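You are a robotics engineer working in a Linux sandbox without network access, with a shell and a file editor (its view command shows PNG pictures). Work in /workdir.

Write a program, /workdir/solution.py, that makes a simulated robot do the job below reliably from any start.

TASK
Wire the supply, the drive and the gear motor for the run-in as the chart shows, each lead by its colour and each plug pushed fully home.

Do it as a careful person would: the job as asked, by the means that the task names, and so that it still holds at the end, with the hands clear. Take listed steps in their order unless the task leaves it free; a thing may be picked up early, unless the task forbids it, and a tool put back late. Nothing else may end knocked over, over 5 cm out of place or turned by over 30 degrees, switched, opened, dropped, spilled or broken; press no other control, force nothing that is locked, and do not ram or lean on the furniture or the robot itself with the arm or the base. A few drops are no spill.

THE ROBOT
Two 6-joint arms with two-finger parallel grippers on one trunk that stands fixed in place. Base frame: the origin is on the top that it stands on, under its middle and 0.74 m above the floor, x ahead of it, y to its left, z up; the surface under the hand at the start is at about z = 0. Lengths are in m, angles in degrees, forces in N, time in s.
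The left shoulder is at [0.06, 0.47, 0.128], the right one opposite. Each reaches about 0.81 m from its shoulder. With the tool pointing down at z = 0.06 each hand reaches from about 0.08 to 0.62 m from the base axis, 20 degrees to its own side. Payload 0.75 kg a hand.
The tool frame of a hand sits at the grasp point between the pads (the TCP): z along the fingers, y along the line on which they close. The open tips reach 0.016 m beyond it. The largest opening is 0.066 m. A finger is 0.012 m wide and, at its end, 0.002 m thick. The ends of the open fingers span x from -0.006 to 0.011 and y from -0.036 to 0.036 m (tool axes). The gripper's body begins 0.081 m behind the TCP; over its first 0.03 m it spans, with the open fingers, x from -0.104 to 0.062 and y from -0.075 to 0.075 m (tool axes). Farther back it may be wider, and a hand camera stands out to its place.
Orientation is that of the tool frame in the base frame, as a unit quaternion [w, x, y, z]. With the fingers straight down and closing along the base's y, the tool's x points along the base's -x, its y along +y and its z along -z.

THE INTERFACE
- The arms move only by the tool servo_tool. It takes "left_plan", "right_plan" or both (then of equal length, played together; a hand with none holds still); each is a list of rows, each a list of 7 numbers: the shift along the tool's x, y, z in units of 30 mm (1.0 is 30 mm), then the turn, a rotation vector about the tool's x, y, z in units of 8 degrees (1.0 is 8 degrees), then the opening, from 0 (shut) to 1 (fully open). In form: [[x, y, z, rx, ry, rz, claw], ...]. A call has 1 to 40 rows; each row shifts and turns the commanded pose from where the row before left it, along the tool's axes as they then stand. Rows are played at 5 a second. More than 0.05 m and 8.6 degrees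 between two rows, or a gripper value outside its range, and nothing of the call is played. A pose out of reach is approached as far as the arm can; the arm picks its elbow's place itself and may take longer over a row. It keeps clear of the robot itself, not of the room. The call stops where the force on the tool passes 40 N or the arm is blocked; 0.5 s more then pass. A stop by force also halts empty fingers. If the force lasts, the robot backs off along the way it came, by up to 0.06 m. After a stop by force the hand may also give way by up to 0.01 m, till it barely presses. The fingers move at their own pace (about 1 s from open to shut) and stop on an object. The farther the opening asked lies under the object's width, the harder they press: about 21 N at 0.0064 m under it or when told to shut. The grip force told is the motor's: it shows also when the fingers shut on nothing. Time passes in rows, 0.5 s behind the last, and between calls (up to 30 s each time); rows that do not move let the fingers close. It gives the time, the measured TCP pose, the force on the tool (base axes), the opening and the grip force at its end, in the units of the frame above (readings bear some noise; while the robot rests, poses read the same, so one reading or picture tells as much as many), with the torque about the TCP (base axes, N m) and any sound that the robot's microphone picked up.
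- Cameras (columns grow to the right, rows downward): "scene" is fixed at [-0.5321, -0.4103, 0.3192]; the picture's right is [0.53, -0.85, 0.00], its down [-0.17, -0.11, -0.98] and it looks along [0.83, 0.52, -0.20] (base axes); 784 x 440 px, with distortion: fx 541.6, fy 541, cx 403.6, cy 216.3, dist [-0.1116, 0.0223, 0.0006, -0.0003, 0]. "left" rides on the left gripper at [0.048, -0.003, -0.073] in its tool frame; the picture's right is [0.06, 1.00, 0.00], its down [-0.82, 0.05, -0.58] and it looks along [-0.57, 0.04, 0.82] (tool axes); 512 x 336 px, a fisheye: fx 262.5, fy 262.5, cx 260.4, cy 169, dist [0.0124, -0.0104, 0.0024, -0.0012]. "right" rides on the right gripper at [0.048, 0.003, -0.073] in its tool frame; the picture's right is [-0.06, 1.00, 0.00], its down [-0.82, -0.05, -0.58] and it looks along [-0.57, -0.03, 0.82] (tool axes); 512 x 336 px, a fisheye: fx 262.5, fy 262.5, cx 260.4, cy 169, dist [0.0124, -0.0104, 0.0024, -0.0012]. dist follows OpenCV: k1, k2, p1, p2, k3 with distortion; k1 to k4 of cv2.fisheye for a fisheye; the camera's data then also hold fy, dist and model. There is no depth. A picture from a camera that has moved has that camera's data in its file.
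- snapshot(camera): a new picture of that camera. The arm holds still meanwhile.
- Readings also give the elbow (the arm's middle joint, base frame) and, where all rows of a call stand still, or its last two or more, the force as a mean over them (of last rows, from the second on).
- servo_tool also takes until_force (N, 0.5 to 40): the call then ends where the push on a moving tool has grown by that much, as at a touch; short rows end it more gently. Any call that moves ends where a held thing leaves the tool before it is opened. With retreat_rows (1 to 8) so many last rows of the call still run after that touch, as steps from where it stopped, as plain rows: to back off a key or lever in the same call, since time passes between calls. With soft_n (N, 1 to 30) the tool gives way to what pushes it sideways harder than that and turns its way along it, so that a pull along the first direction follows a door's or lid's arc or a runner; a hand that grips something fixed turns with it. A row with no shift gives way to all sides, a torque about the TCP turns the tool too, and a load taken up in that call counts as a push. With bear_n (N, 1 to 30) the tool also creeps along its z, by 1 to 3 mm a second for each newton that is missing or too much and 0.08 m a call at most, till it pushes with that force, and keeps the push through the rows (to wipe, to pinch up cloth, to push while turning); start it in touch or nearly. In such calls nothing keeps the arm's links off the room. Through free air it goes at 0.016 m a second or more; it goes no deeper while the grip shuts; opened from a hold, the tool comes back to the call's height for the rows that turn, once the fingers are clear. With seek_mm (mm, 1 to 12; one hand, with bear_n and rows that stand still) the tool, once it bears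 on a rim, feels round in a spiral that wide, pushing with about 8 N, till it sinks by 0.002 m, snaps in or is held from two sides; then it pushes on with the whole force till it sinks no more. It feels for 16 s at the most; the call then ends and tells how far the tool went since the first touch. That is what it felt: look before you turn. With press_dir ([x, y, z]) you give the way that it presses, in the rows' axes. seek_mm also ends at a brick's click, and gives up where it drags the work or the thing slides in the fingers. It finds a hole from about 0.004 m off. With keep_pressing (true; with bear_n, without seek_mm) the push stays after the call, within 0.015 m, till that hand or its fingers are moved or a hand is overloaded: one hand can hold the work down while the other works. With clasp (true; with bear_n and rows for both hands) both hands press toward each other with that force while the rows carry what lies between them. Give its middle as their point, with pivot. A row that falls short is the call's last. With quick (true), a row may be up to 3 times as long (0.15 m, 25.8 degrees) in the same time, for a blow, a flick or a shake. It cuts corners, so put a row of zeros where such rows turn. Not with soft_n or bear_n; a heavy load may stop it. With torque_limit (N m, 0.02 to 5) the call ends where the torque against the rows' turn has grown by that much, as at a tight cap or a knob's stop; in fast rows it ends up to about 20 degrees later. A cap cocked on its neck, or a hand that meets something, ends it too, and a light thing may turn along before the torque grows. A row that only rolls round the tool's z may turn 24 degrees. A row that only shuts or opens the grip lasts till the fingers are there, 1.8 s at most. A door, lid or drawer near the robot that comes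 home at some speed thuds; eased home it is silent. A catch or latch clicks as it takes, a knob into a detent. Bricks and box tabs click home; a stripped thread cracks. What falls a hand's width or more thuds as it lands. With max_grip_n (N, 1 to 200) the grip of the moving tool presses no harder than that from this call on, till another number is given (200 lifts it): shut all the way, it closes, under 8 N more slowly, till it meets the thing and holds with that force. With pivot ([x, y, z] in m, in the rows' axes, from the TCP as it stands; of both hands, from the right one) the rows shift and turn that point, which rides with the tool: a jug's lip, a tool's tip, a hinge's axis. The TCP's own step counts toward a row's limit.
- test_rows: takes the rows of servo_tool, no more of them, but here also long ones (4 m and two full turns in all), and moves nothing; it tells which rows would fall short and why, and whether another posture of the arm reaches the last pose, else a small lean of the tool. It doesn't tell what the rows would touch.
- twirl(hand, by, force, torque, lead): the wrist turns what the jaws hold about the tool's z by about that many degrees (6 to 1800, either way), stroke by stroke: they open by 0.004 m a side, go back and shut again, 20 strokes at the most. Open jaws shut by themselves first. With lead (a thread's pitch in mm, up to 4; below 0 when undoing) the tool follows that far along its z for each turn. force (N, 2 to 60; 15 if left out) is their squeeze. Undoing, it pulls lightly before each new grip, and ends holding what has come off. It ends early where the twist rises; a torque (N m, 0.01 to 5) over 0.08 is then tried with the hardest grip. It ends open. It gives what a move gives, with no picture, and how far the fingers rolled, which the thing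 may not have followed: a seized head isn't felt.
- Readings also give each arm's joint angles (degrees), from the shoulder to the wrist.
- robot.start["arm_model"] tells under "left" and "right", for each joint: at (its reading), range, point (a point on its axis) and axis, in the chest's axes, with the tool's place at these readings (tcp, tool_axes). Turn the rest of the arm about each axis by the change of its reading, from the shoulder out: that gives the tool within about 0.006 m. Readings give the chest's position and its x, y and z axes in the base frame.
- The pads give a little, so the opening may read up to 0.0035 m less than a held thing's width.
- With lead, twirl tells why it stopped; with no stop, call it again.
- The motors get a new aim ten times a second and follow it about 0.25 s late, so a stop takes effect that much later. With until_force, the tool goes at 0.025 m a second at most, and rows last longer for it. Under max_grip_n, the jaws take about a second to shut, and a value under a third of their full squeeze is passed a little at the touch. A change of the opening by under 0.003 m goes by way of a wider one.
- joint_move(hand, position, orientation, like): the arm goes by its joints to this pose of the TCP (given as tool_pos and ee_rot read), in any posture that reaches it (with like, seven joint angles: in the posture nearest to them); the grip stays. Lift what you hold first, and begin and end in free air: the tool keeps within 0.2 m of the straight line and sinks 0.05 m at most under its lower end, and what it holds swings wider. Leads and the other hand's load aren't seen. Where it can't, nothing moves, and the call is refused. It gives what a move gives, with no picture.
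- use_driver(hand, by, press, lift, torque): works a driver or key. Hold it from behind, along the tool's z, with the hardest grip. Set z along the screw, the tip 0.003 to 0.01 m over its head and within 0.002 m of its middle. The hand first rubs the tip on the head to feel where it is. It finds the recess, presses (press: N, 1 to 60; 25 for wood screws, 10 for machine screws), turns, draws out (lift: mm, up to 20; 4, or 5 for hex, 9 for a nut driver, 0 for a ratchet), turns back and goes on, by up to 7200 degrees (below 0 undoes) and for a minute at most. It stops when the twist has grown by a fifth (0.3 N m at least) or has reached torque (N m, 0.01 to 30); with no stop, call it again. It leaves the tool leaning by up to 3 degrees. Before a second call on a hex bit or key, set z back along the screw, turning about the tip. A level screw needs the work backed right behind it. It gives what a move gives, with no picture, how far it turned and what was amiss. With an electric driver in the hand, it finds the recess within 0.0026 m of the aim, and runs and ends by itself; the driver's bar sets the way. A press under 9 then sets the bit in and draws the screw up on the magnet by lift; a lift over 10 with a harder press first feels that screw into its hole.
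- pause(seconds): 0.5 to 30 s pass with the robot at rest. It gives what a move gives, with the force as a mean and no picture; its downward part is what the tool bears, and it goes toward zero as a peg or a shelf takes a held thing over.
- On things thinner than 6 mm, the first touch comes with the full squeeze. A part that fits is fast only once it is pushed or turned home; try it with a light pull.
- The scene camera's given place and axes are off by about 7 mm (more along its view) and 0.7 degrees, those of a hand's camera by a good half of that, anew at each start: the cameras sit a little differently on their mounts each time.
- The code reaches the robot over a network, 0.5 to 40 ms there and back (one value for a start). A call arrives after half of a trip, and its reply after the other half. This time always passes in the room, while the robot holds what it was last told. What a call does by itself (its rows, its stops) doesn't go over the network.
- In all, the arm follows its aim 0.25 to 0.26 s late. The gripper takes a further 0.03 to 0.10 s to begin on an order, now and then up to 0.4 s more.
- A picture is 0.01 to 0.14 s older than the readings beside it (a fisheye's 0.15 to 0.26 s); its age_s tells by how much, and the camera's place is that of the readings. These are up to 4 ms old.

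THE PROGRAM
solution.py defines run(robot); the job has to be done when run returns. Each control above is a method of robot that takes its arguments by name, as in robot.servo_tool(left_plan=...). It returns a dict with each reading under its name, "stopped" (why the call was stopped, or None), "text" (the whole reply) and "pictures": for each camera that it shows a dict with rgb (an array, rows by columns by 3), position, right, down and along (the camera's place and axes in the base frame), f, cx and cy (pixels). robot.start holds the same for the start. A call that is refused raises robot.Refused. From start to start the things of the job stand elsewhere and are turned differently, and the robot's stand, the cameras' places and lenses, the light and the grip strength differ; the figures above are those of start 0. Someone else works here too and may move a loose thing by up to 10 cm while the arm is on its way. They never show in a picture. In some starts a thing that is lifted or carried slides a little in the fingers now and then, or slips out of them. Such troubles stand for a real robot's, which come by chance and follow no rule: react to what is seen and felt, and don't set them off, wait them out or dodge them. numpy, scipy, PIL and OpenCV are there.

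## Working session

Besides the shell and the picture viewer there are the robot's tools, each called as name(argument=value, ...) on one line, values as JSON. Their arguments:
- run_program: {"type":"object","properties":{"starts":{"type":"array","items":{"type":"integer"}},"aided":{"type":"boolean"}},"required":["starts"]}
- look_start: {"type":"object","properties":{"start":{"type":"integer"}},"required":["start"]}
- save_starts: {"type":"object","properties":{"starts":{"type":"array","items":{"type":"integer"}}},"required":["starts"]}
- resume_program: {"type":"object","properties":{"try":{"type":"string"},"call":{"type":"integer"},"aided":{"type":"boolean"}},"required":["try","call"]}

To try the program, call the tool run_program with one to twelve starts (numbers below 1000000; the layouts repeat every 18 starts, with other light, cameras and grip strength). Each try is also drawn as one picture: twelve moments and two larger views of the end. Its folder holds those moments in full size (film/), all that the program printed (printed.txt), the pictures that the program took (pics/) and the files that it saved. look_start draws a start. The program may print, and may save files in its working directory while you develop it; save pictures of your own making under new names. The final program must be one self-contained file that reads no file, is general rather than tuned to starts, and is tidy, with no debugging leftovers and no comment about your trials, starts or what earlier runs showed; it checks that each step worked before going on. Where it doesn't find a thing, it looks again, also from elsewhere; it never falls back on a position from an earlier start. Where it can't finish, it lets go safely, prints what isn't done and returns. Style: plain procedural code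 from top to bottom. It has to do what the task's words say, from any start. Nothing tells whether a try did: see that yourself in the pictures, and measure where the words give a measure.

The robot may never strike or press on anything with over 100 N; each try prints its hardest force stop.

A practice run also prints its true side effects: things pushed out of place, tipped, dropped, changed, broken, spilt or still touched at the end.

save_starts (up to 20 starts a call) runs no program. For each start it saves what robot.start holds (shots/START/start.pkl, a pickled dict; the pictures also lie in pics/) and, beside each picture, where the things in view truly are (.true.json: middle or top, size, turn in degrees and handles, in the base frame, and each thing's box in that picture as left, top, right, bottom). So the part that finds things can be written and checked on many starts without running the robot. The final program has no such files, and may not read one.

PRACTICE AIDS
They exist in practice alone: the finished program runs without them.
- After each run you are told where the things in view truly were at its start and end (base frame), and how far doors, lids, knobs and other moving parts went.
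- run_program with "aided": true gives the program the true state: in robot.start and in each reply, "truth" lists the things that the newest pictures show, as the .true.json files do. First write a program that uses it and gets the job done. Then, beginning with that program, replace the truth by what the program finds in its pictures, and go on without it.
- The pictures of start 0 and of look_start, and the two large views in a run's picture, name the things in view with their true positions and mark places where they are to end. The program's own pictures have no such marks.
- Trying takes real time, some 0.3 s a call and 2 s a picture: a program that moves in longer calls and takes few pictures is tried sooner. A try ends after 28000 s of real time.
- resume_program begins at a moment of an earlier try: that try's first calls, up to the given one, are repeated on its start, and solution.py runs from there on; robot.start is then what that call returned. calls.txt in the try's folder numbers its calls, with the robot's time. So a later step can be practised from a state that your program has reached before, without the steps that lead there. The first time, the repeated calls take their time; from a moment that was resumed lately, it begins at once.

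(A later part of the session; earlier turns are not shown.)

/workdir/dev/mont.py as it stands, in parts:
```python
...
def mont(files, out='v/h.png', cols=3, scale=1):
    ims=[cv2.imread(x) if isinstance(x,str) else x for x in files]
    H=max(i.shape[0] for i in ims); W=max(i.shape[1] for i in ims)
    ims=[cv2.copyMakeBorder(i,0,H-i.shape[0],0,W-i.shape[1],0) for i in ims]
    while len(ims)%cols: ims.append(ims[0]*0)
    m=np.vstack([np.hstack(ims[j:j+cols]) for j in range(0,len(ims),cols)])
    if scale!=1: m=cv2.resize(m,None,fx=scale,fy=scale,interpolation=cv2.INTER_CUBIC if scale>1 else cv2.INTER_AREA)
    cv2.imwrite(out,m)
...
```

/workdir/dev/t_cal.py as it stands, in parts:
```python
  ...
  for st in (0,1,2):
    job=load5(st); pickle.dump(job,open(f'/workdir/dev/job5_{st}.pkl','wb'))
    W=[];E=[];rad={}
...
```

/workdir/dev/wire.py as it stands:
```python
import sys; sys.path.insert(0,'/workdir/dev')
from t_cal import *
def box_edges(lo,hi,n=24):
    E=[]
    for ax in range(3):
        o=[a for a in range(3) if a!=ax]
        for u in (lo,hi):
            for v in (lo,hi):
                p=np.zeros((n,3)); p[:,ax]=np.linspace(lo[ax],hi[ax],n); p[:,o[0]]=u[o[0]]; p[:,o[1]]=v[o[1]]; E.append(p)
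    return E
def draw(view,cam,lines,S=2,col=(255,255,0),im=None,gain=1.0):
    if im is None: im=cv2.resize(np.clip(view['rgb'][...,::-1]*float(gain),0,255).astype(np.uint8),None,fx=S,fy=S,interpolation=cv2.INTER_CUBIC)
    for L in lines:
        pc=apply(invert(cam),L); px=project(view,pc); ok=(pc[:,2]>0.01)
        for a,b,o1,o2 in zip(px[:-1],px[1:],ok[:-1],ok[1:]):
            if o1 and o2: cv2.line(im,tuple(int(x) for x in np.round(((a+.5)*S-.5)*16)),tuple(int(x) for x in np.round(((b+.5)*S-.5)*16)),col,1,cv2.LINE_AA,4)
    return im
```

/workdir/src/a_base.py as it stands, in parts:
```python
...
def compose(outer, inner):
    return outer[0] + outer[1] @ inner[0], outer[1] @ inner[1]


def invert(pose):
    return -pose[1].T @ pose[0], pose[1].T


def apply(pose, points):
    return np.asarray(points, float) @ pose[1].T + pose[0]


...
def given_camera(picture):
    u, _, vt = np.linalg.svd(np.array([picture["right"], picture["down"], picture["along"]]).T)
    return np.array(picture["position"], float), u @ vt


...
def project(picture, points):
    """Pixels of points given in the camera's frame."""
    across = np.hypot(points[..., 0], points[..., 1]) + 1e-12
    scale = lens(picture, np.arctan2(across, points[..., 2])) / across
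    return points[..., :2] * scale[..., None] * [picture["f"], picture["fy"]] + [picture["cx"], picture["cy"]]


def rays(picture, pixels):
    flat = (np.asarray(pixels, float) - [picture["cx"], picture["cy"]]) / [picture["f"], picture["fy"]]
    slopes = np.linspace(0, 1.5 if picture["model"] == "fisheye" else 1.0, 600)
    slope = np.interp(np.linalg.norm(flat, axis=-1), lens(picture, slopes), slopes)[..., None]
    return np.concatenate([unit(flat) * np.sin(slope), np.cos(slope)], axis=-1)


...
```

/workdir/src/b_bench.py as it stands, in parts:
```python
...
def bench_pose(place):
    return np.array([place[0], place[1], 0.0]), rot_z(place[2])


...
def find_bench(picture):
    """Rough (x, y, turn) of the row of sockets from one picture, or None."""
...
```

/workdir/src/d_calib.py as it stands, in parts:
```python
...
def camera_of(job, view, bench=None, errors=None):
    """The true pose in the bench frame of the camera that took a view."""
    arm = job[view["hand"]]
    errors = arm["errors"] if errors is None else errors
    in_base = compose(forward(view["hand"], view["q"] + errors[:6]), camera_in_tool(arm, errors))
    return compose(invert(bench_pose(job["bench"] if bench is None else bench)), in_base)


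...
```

View /workdir/v/h.png

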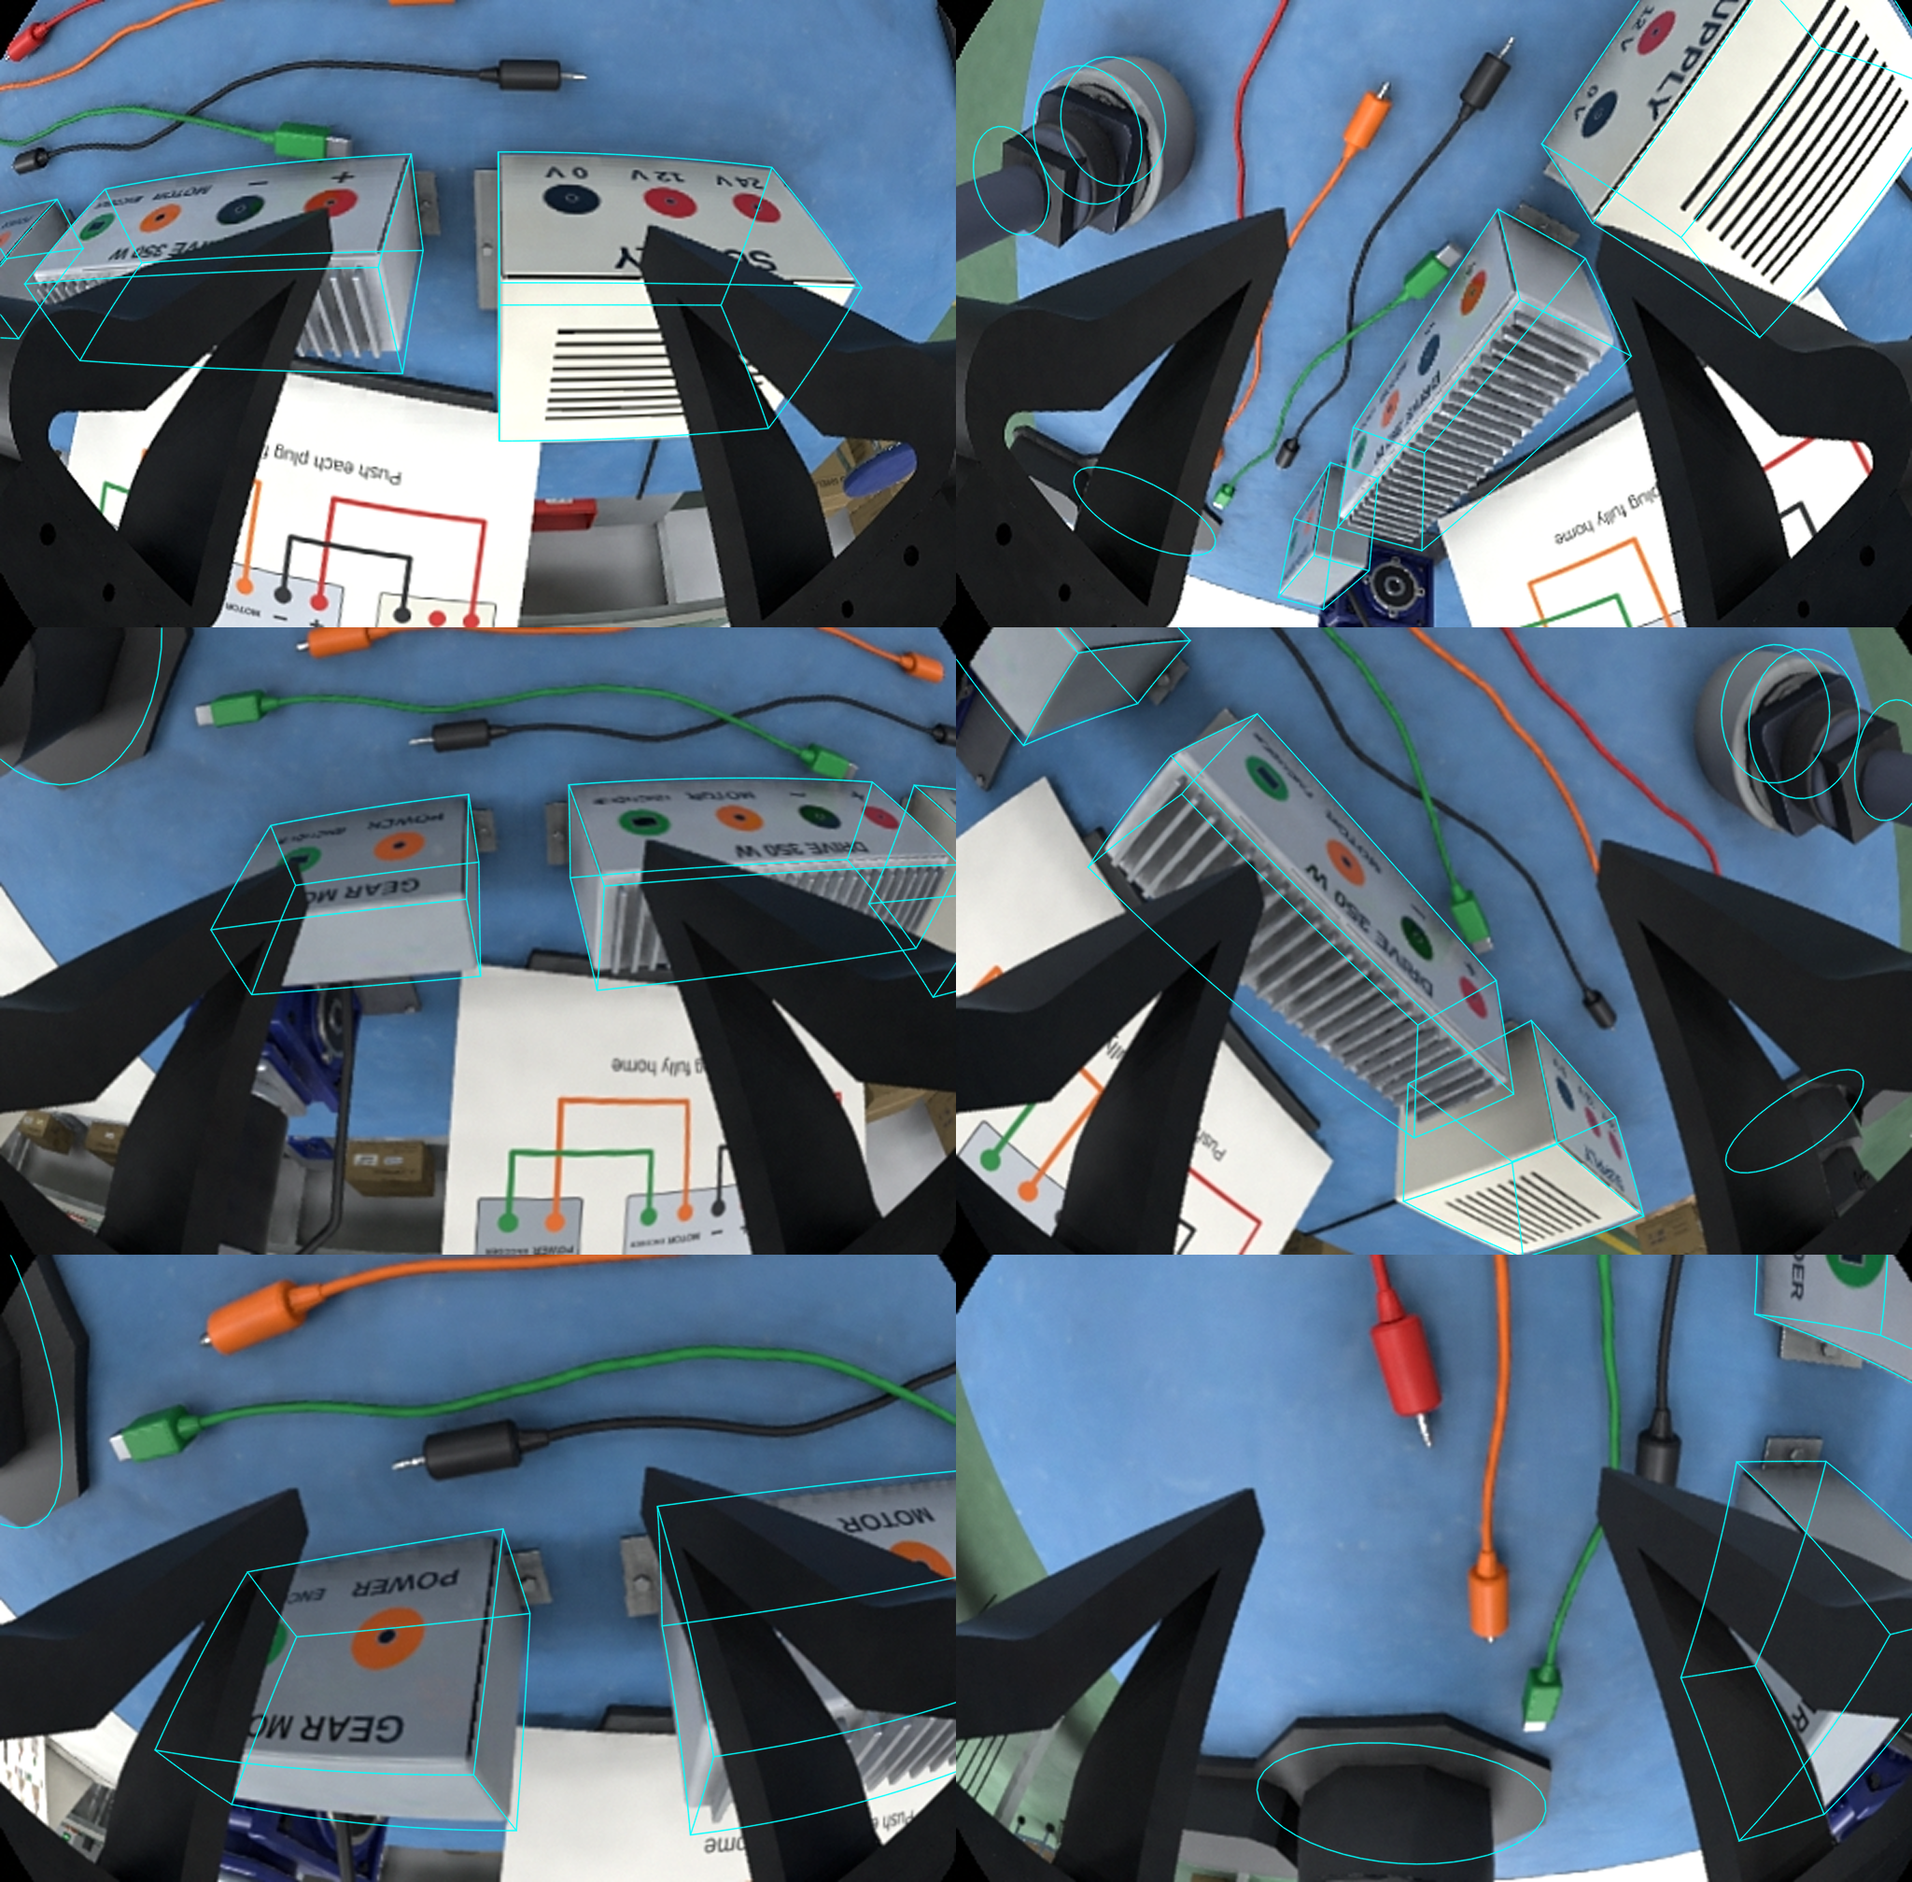

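```bash
cd /workdir; cat > /tmp/b.py <<'E'
import sys; sys.path.insert(0,'/workdir/dev')
from wire import *
job=pickle.load(open('dev/job5_1.pkl','rb'))
B=[([0.06,-0.34,0],[0.2,-0.2,0.13]),([0.1,-0.31,0.13],[0.2,-0.22,0.25])]
L=sum([box_edges(*b) for b in B],[])
for y in (-0.16,0.16): L.append(np.linspace([0.17,y,0],[0.335,y,0.284],20))
L.append(np.linspace([0.17,-.16,0],[0.17,.16,0],20));L.append(np.linspace([0.335,-.16,0.284],[0.335,.16,0.284],20))
ims=[draw(job['views'][k],camera_of(job,job['views'][k]),L,gain=1.3) for k in (21,22)]
for s in (1,11):
    st=pickle.load(open(f'shots/{s}/start.pkl','rb')); pic=st['pictures']['scene']; b=find_bench(pic)
    tb=invert(bench_pose(b)); a=np.linspace(0,2*np.pi,40)
    P=[apply(tb,np.c_[x+r*np.cos(a),r*np.sin(a),z+0*a]) for x,r,z in ((0,0.052,0),(0,0.052,0.035),(-0.015,0.04,0.09),(-0.055,0.025,0.2),(-0.09,0.025,0.3),(-0.125,0.025,0.4))]
    ims.append(draw(pic,compose(tb,given_camera(pic)),L+P,S=2,gain=1.2)[:672,500:1524])
    if s==11:
        for h in HANDS:
            pic=st['pictures'][h]; ims.append(draw(pic,compose(tb,given_camera(pic)),L+P,S=2,gain=1.2))
mont(ims,cols=2)
E
python3 /tmp/b.py; grep -h -A12 '"wiring chart"' shots/{0,1,11}/pics/000_scene.true.json | tr -d ' \n' | head -c 900
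```

```text
{"time_s":0.0,"things":[{"name":"redlead","centre":[0.143,0.141,0.003],"corners":[[0.176,0.293,0.008],[0.114,-0.012,0.008],[0.114,-0.012,0.008],[0.176,0.293,0.008]],"top_z":0.008,"box":[285,261,404,309]},{"name":"redplug","centre":[0.181,0.318,0.008],"size":[0.015,0.015,0.054],"yaw":-11.0,"tilt":90,"foot_top_z":[0.0,0.015],"box":[269,253,287,264]},{"name":"redplug","centre":[0.112,-0.037,0.008],"size":[0.015,0.015,0.054],"yaw":176.0,"tilt":90,"foot_top_z":[0.0,0.015],"box":[403,304,435,319]},{"name":"blacklead","centre":[0.174,0.03,0.003],"corners":[[0.185,0.183,0.008],[0.185,0.183,0.008],[0.181,-0.124,0.008],[0.181,-0.124,0.008]],"top_z":0.008,"box":[383,290,492,312]},{"name":"blackplug","centre":[0.19,0.207,0.008],"size":[0.015,0.015,0.054],"yaw":-12.0,"tilt":90,"foot_top_z":[0.0,0.015],"box":[315,262,328,273]},{"name":"blackplug","centre":[0.183,-0.149,0.008],"size":[0.015,0.015,0.054
```

View /workdir/v/h.png

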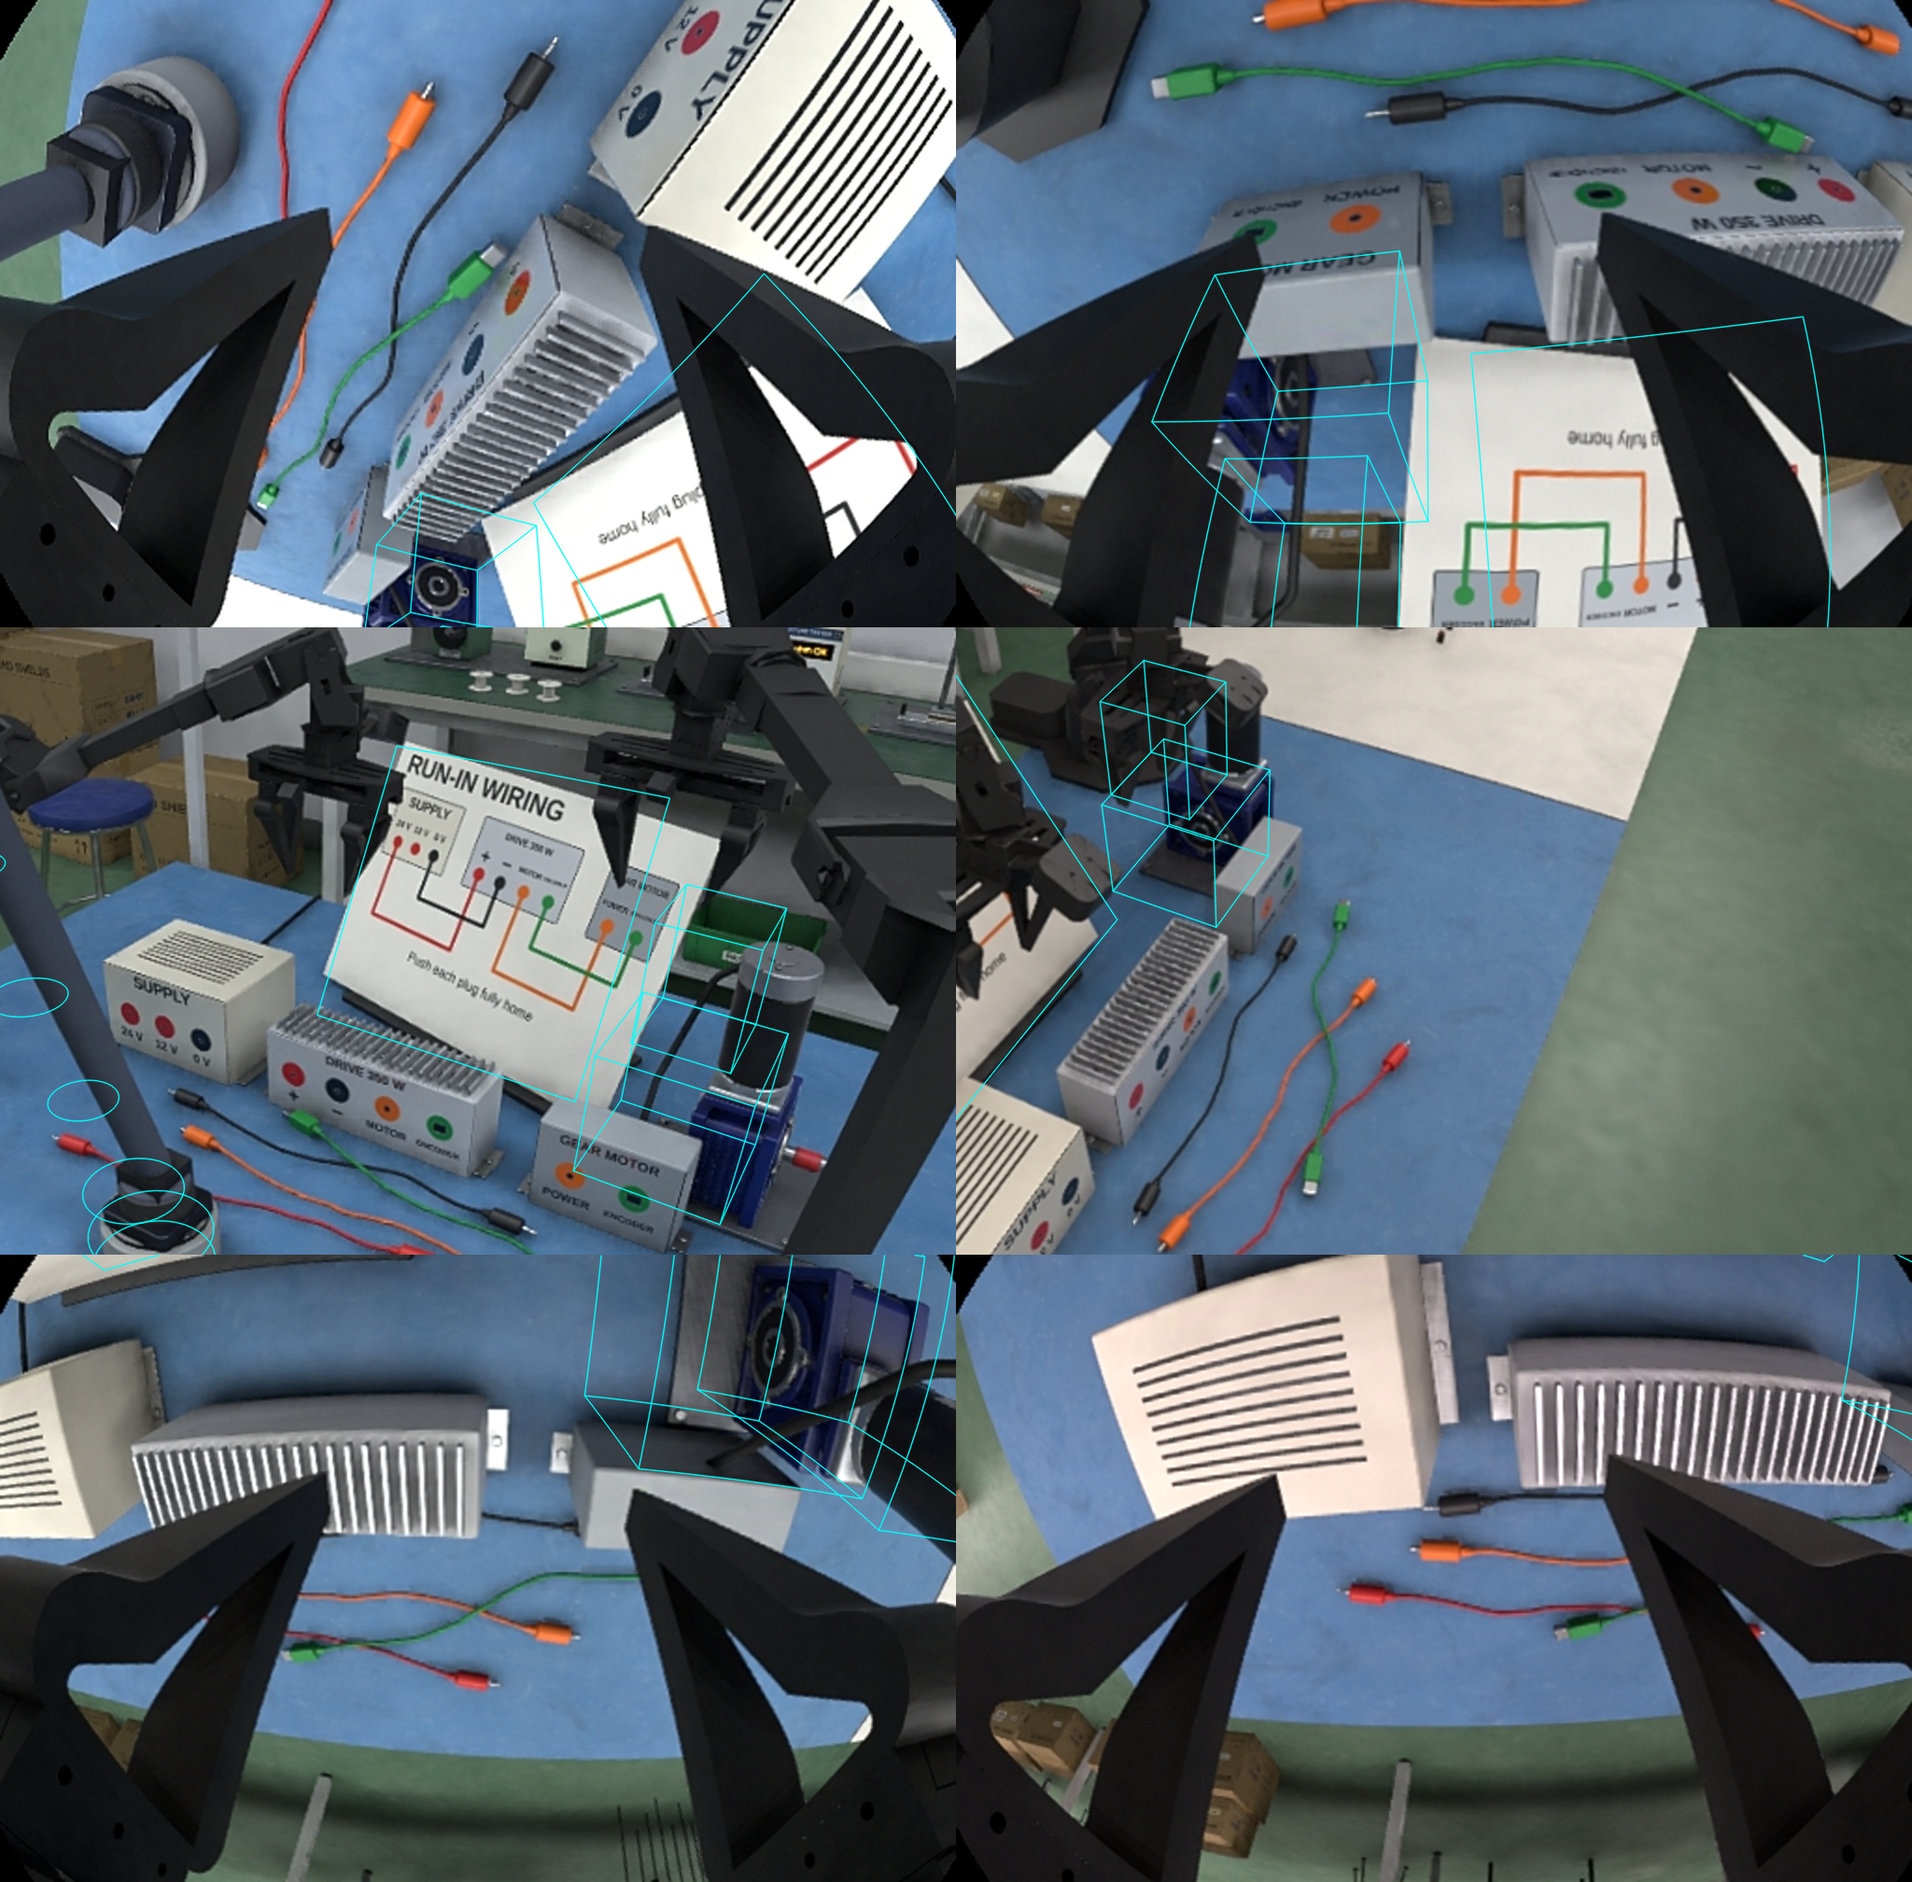

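```bash
cd /workdir; cat > /tmp/b.py <<'E'
import sys,json; sys.path.insert(0,'/workdir/dev')
from wire import *
A=np.zeros((3,3));B=np.zeros(3)
for s,px in ((1,(668.3,180.2)),(11,(403.6,29.3)),(0,(678,147))):
    st=pickle.load(open(f'shots/{s}/start.pkl','rb')); pic=st['pictures']['scene']; b=find_bench(pic)
    cam=compose(invert(bench_pose(b)),given_camera(pic)); d=cam[1]@rays(pic,np.array(px)); M=np.eye(3)-np.outer(d,d); A+=M; B+=M@cam[0]
print(np.linalg.solve(A,B))
for s in range(18):
    st=pickle.load(open(f'shots/{s}/start.pkl','rb')); pic=st['pictures']['scene']; b=find_bench(pic)
    for t in json.load(open(f'shots/{s}/pics/000_scene.true.json'))['things']:
        if 'chart' in t['name']: print(s,b,apply(invert(bench_pose(b)),t['centre']),t['size'],t['yaw'],t.get('tilt'), st['left_tool_pos'],st['right_tool_pos'])
E
python3 /tmp/b.py
```

```text
[ 0.083 -0.325  0.254]
0 [ 0.224 -0.016 -0.283] [0.292 0.003 0.142] [0.42, 0.165, 0.284] -109.0 0 [0.2725, 0.1006, 0.2856] [0.31, -0.1731, 0.2539]
1 [ 0.256 -0.05   0.309] [ 0.235 -0.026  0.142] [0.42, 0.165, 0.284] -107.0 0 [0.2892, 0.0254, 0.2522] [0.3031, -0.289, 0.311]
2 [ 0.245 -0.056  0.203] [0.297 0.015 0.142] [0.42, 0.165, 0.284] -101.0 0 [0.3973, 0.4704, 0.2924] [0.3107, -0.2813, 0.296]
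3 [ 0.213 -0.057  0.065] [0.316 0.04  0.142] [0.42, 0.165, 0.284] -92.0 0 [0.2885, 0.0334, 0.253] [0.3238, -0.2649, 0.2557]
4 [ 0.232 -0.029  0.418] [ 0.305 -0.032  0.142] [0.42, 0.165, 0.284] -97.0 0 [0.29, 0.0183, 0.2526] [0.2693, -0.2303, 0.3172]
5 [ 0.231 -0.058  0.338] [0.209 0.022 0.142] [0.42, 0.165, 0.284] -104.0 0 [0.3005, 0.47, 0.3256] [0.271, -0.2286, 0.3334]
6 [ 0.246  0.006 -0.151] [0.252 0.087 0.142] [0.42, 0.165, 0.284] -99.0 0 [0.3248, 0.1421, 0.254] [0.3306, -0.1269, 0.2535]
7 [ 0.242 -0.048  0.539] [ 0.279 -0.115  0.142] [0.42, 0.165, 0.284] -89.0 0 [0.3964, 0.4697, 0.2876] [0.3248, -0.2641, 0.2926]
8 [ 0.23  -0.072  0.263] [0.283 0.094 0.142] [0.42, 0.165, 0.284] -93.0 0 [0.3005, 0.4696, 0.3091] [0.3042, -0.2871, 0.3125]
9 [ 0.232 -0.058 -0.304] [0.246 0.017 0.142] [0.42, 0.165, 0.284] -91.0 0 [0.2877, 0.0359, 0.2531] [0.3279, -0.2605, 0.2553]
10 [ 0.24  -0.057 -0.557] [0.231 0.    0.142] [0.42, 0.165, 0.284] -99.0 0 [0.2892, 0.0261, 0.2527] [0.2827, -0.2135, 0.3223]
11 [   0.417    0.008 -179.983] [0.252 0.088 0.142] [0.42, 0.165, 0.284] 87.0 0 [0.3274, 0.1368, 0.2539] [0.333, -0.1186, 0.2533]
12 [ 0.251 -0.061  0.85 ] [ 0.247 -0.094  0.142] [0.42, 0.165, 0.284] -78.0 0 [0.3968, 0.4702, 0.2783] [0.388, -0.3472, 0.2824]
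13 [ 0.226 -0.041  0.655] [0.287 0.035 0.142] [0.42, 0.165, 0.284] -84.0 0 [0.3503, 0.0569, 0.2527] [0.2851, -0.2108, 0.302]
14 [ 0.24  -0.005  0.369] [ 0.295 -0.016  0.142] [0.42, 0.165, 0.284] -103.0 0 [0.3261, 0.1387, 0.2537] [0.327, -0.1356, 0.2537]
15 [ 0.241 -0.063 -0.646] [0.239 0.074 0.142] [0.42, 0.165, 0.284] -98.0 0 [0.2899, 0.016, 0.252] [0.368, -0.3256, 0.2884]
16 [ 0.234 -0.063  0.392] [0.233 0.015 0.142] [0.42, 0.165, 0.284] -92.0 0 [0.2882, 0.0352, 0.2538] [0.3154, -0.2757, 0.3271]
17 [ 0.252 -0.014  0.973] [0.277 0.008 0.142] [0.42, 0.165, 0.284] -74.0 0 [0.314, 0.1641, 0.2543] [0.3218, -0.1473, 0.2543]
```

```bash
cd /workdir; cat > /tmp/b.py <<'E'
import sys,json; sys.path.insert(0,'/workdir/dev')
from wire import *
best={}
for st in (0,1,2):
    job=pickle.load(open(f'dev/job5_{st}.pkl','rb')); tb=invert(bench_pose(job['bench']))
    for k,v in enumerate(job['views']):
        cam=camera_of(job,v)
        for t in v['truth'] or []:
            if 'plug' in t['name']:
                c=apply(tb,t['centre']); pc=apply(invert(cam),c); px=project(v,pc)
                if 50<px[0]<460 and 25<px[1]<120: best.setdefault(t['name'],[]).append((np.linalg.norm(pc),st,k,px,v))
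ims=[]
for n,L in best.items():
    L.sort(key=lambda x:x[0])
    for d,st,k,px,v in L[:4]:
        w=int(262*0.04/d); im=cv2.getRectSubPix(v['rgb'][...,::-1].copy(),(2*w,int(1.4*w)),tuple(px)); im=cv2.resize(im,(500,350),interpolation=cv2.INTER_CUBIC)
        cv2.putText(im,f'{st}/{k} {d:.3f}',(5,20),0,0.6,(0,255,255),1); ims.append(im)
mont(ims,cols=4)
E
python3 /tmp/b.py
```

```text
(no output)
```

View /workdir/v/h.png

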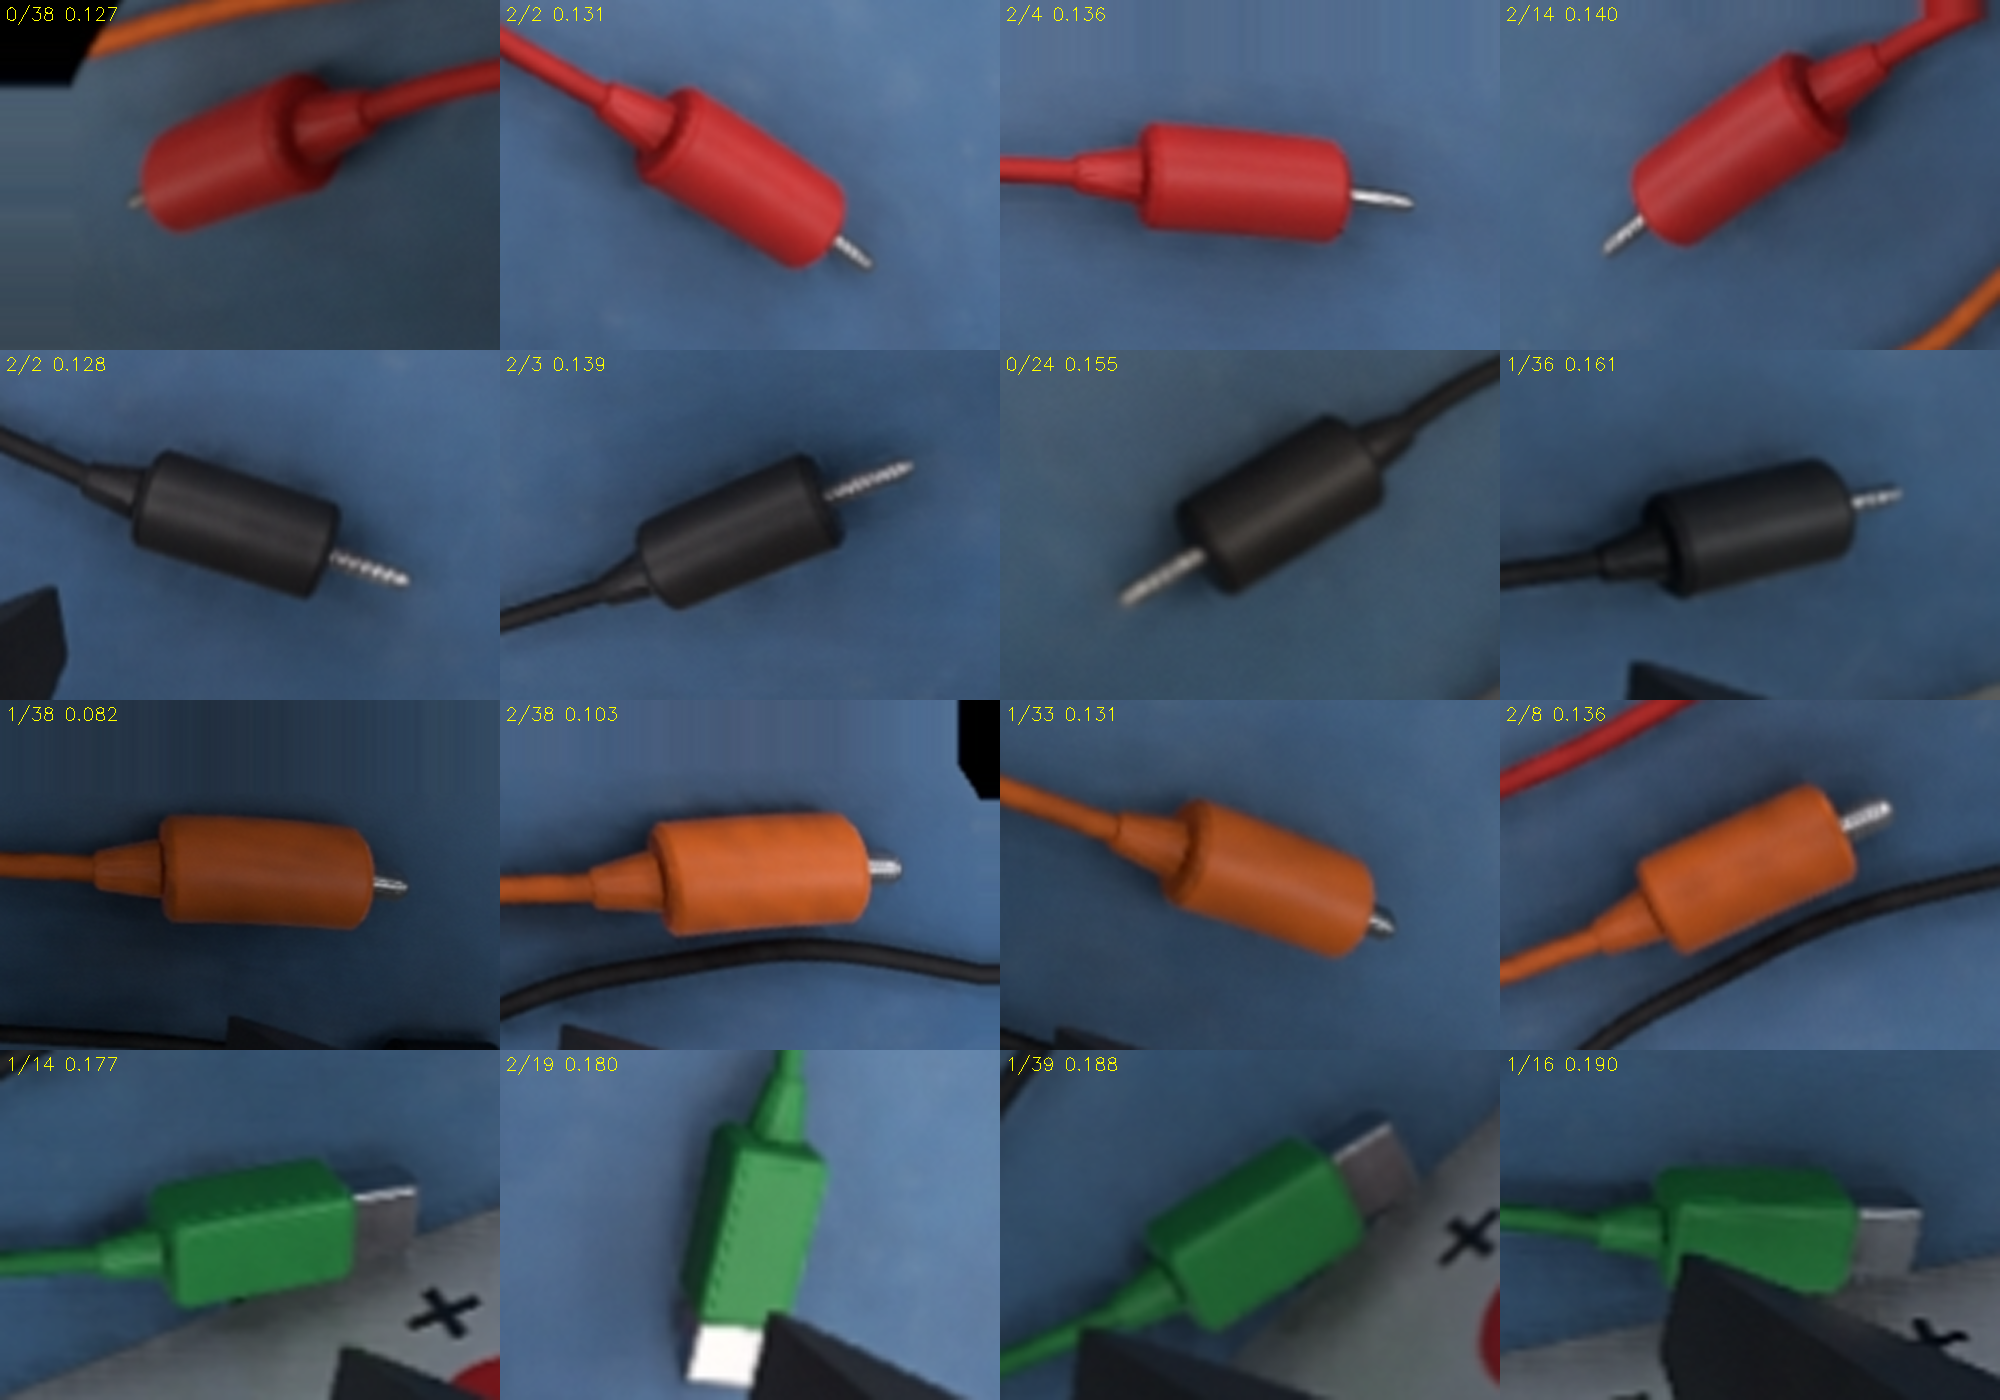

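```bash
cd /workdir; cat > /tmp/b.py <<'E'
import sys,json,glob; sys.path.insert(0,'/workdir/dev')
from wire import *
for s in range(18):
    T=[]
    for f in sorted(glob.glob(f'shots/{s}/pics/*.true.json')):
        for t in json.load(open(f))['things']:
            if 'plug' in t['name'] and not any(np.allclose(t['centre'],u['centre'],atol=1e-3) for u in T): T.append(t)
    print(s,[(t['size'],t['centre'][2],t['tilt'],t['foot_top_z']) for t in T if 'green' in t['name']],[(t['name'][0],t['centre'][2],t['tilt']) for t in T if t['centre'][2]!=0.008 or t['tilt']!=90])
E
python3 /tmp/b.py
```

```text
0 [([0.016, 0.015, 0.053], 0.008, 90, [0.0, 0.015]), ([0.016, 0.015, 0.053], 0.008, 90, [0.0, 0.015])] []
1 [([0.016, 0.015, 0.053], 0.008, 88, [0.0, 0.016]), ([0.016, 0.015, 0.053], 0.008, 90, [0.0, 0.015])] [('g', 0.008, 88)]
2 [([0.016, 0.015, 0.053], 0.008, 90, [0.0, 0.015]), ([0.016, 0.015, 0.053], 0.008, 90, [0.0, 0.015])] []
3 [([0.016, 0.015, 0.053], 0.008, 90, [0.0, 0.015]), ([0.016, 0.015, 0.053], 0.008, 90, [0.0, 0.015])] [('o', 0.008, 87)]
4 [([0.016, 0.015, 0.053], 0.008, 90, [0.0, 0.015]), ([0.016, 0.015, 0.053], 0.008, 90, [0.0, 0.015])] []
5 [([0.016, 0.015, 0.053], 0.008, 90, [0.0, 0.015]), ([0.016, 0.015, 0.053], 0.008, 90, [0.0, 0.015])] [('r', 0.008, 87), ('o', 0.011, 75)]
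6 [([0.016, 0.015, 0.053], 0.008, 90, [0.0, 0.015]), ([0.016, 0.015, 0.053], 0.008, 90, [0.0, 0.015])] []
7 [([0.016, 0.015, 0.053], 0.008, 90, [0.0, 0.015]), ([0.016, 0.015, 0.053], 0.008, 90, [0.0, 0.015])] []
8 [([0.016, 0.015, 0.053], 0.008, 90, [0.0, 0.015]), ([0.016, 0.015, 0.053], 0.008, 90, [0.0, 0.015])] []
9 [([0.016, 0.015, 0.053], 0.008, 90, [0.0, 0.015]), ([0.016, 0.015, 0.053], 0.008, 90, [0.0, 0.015])] [('r', 0.008, 89), ('b', 0.008, 87), ('o', 0.008, 88)]
10 [([0.016, 0.015, 0.053], 0.008, 90, [0.0, 0.015]), ([0.016, 0.015, 0.053], 0.008, 90, [0.0, 0.015])] []
11 [([0.016, 0.015, 0.053], 0.008, 87, [-0.001, 0.017]), ([0.016, 0.015, 0.053], 0.008, 90, [0.0, 0.015])] [('g', 0.008, 87)]
12 [([0.016, 0.015, 0.053], 0.008, 90, [0.0, 0.015]), ([0.016, 0.015, 0.053], 0.008, 90, [0.0, 0.015])] [('o', 0.008, 88)]
13 [([0.016, 0.015, 0.053], 0.008, 90, [0.0, 0.015]), ([0.016, 0.015, 0.053], 0.008, 90, [0.0, 0.015])] []
14 [([0.016, 0.015, 0.053], 0.008, 90, [0.0, 0.015]), ([0.016, 0.015, 0.053], 0.008, 90, [0.0, 0.015])] []
15 [([0.016, 0.015, 0.053], 0.008, 87, [-0.001, 0.017]), ([0.016, 0.015, 0.053], 0.008, 90, [0.0, 0.015])] [('g', 0.008, 87)]
16 [([0.016, 0.015, 0.053], 0.008, 88, [0.0, 0.016]), ([0.016, 0.015, 0.053], 0.008, 90, [0.0, 0.015])] [('g', 0.008, 88)]
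17 [([0.016, 0.015, 0.053], 0.008, 90, [0.0, 0.015]), ([0.016, 0.015, 0.053], 0.008, 90, [0.0, 0.015])] [('b', 0.008, 87), ('o', 0.008, 87)]
```

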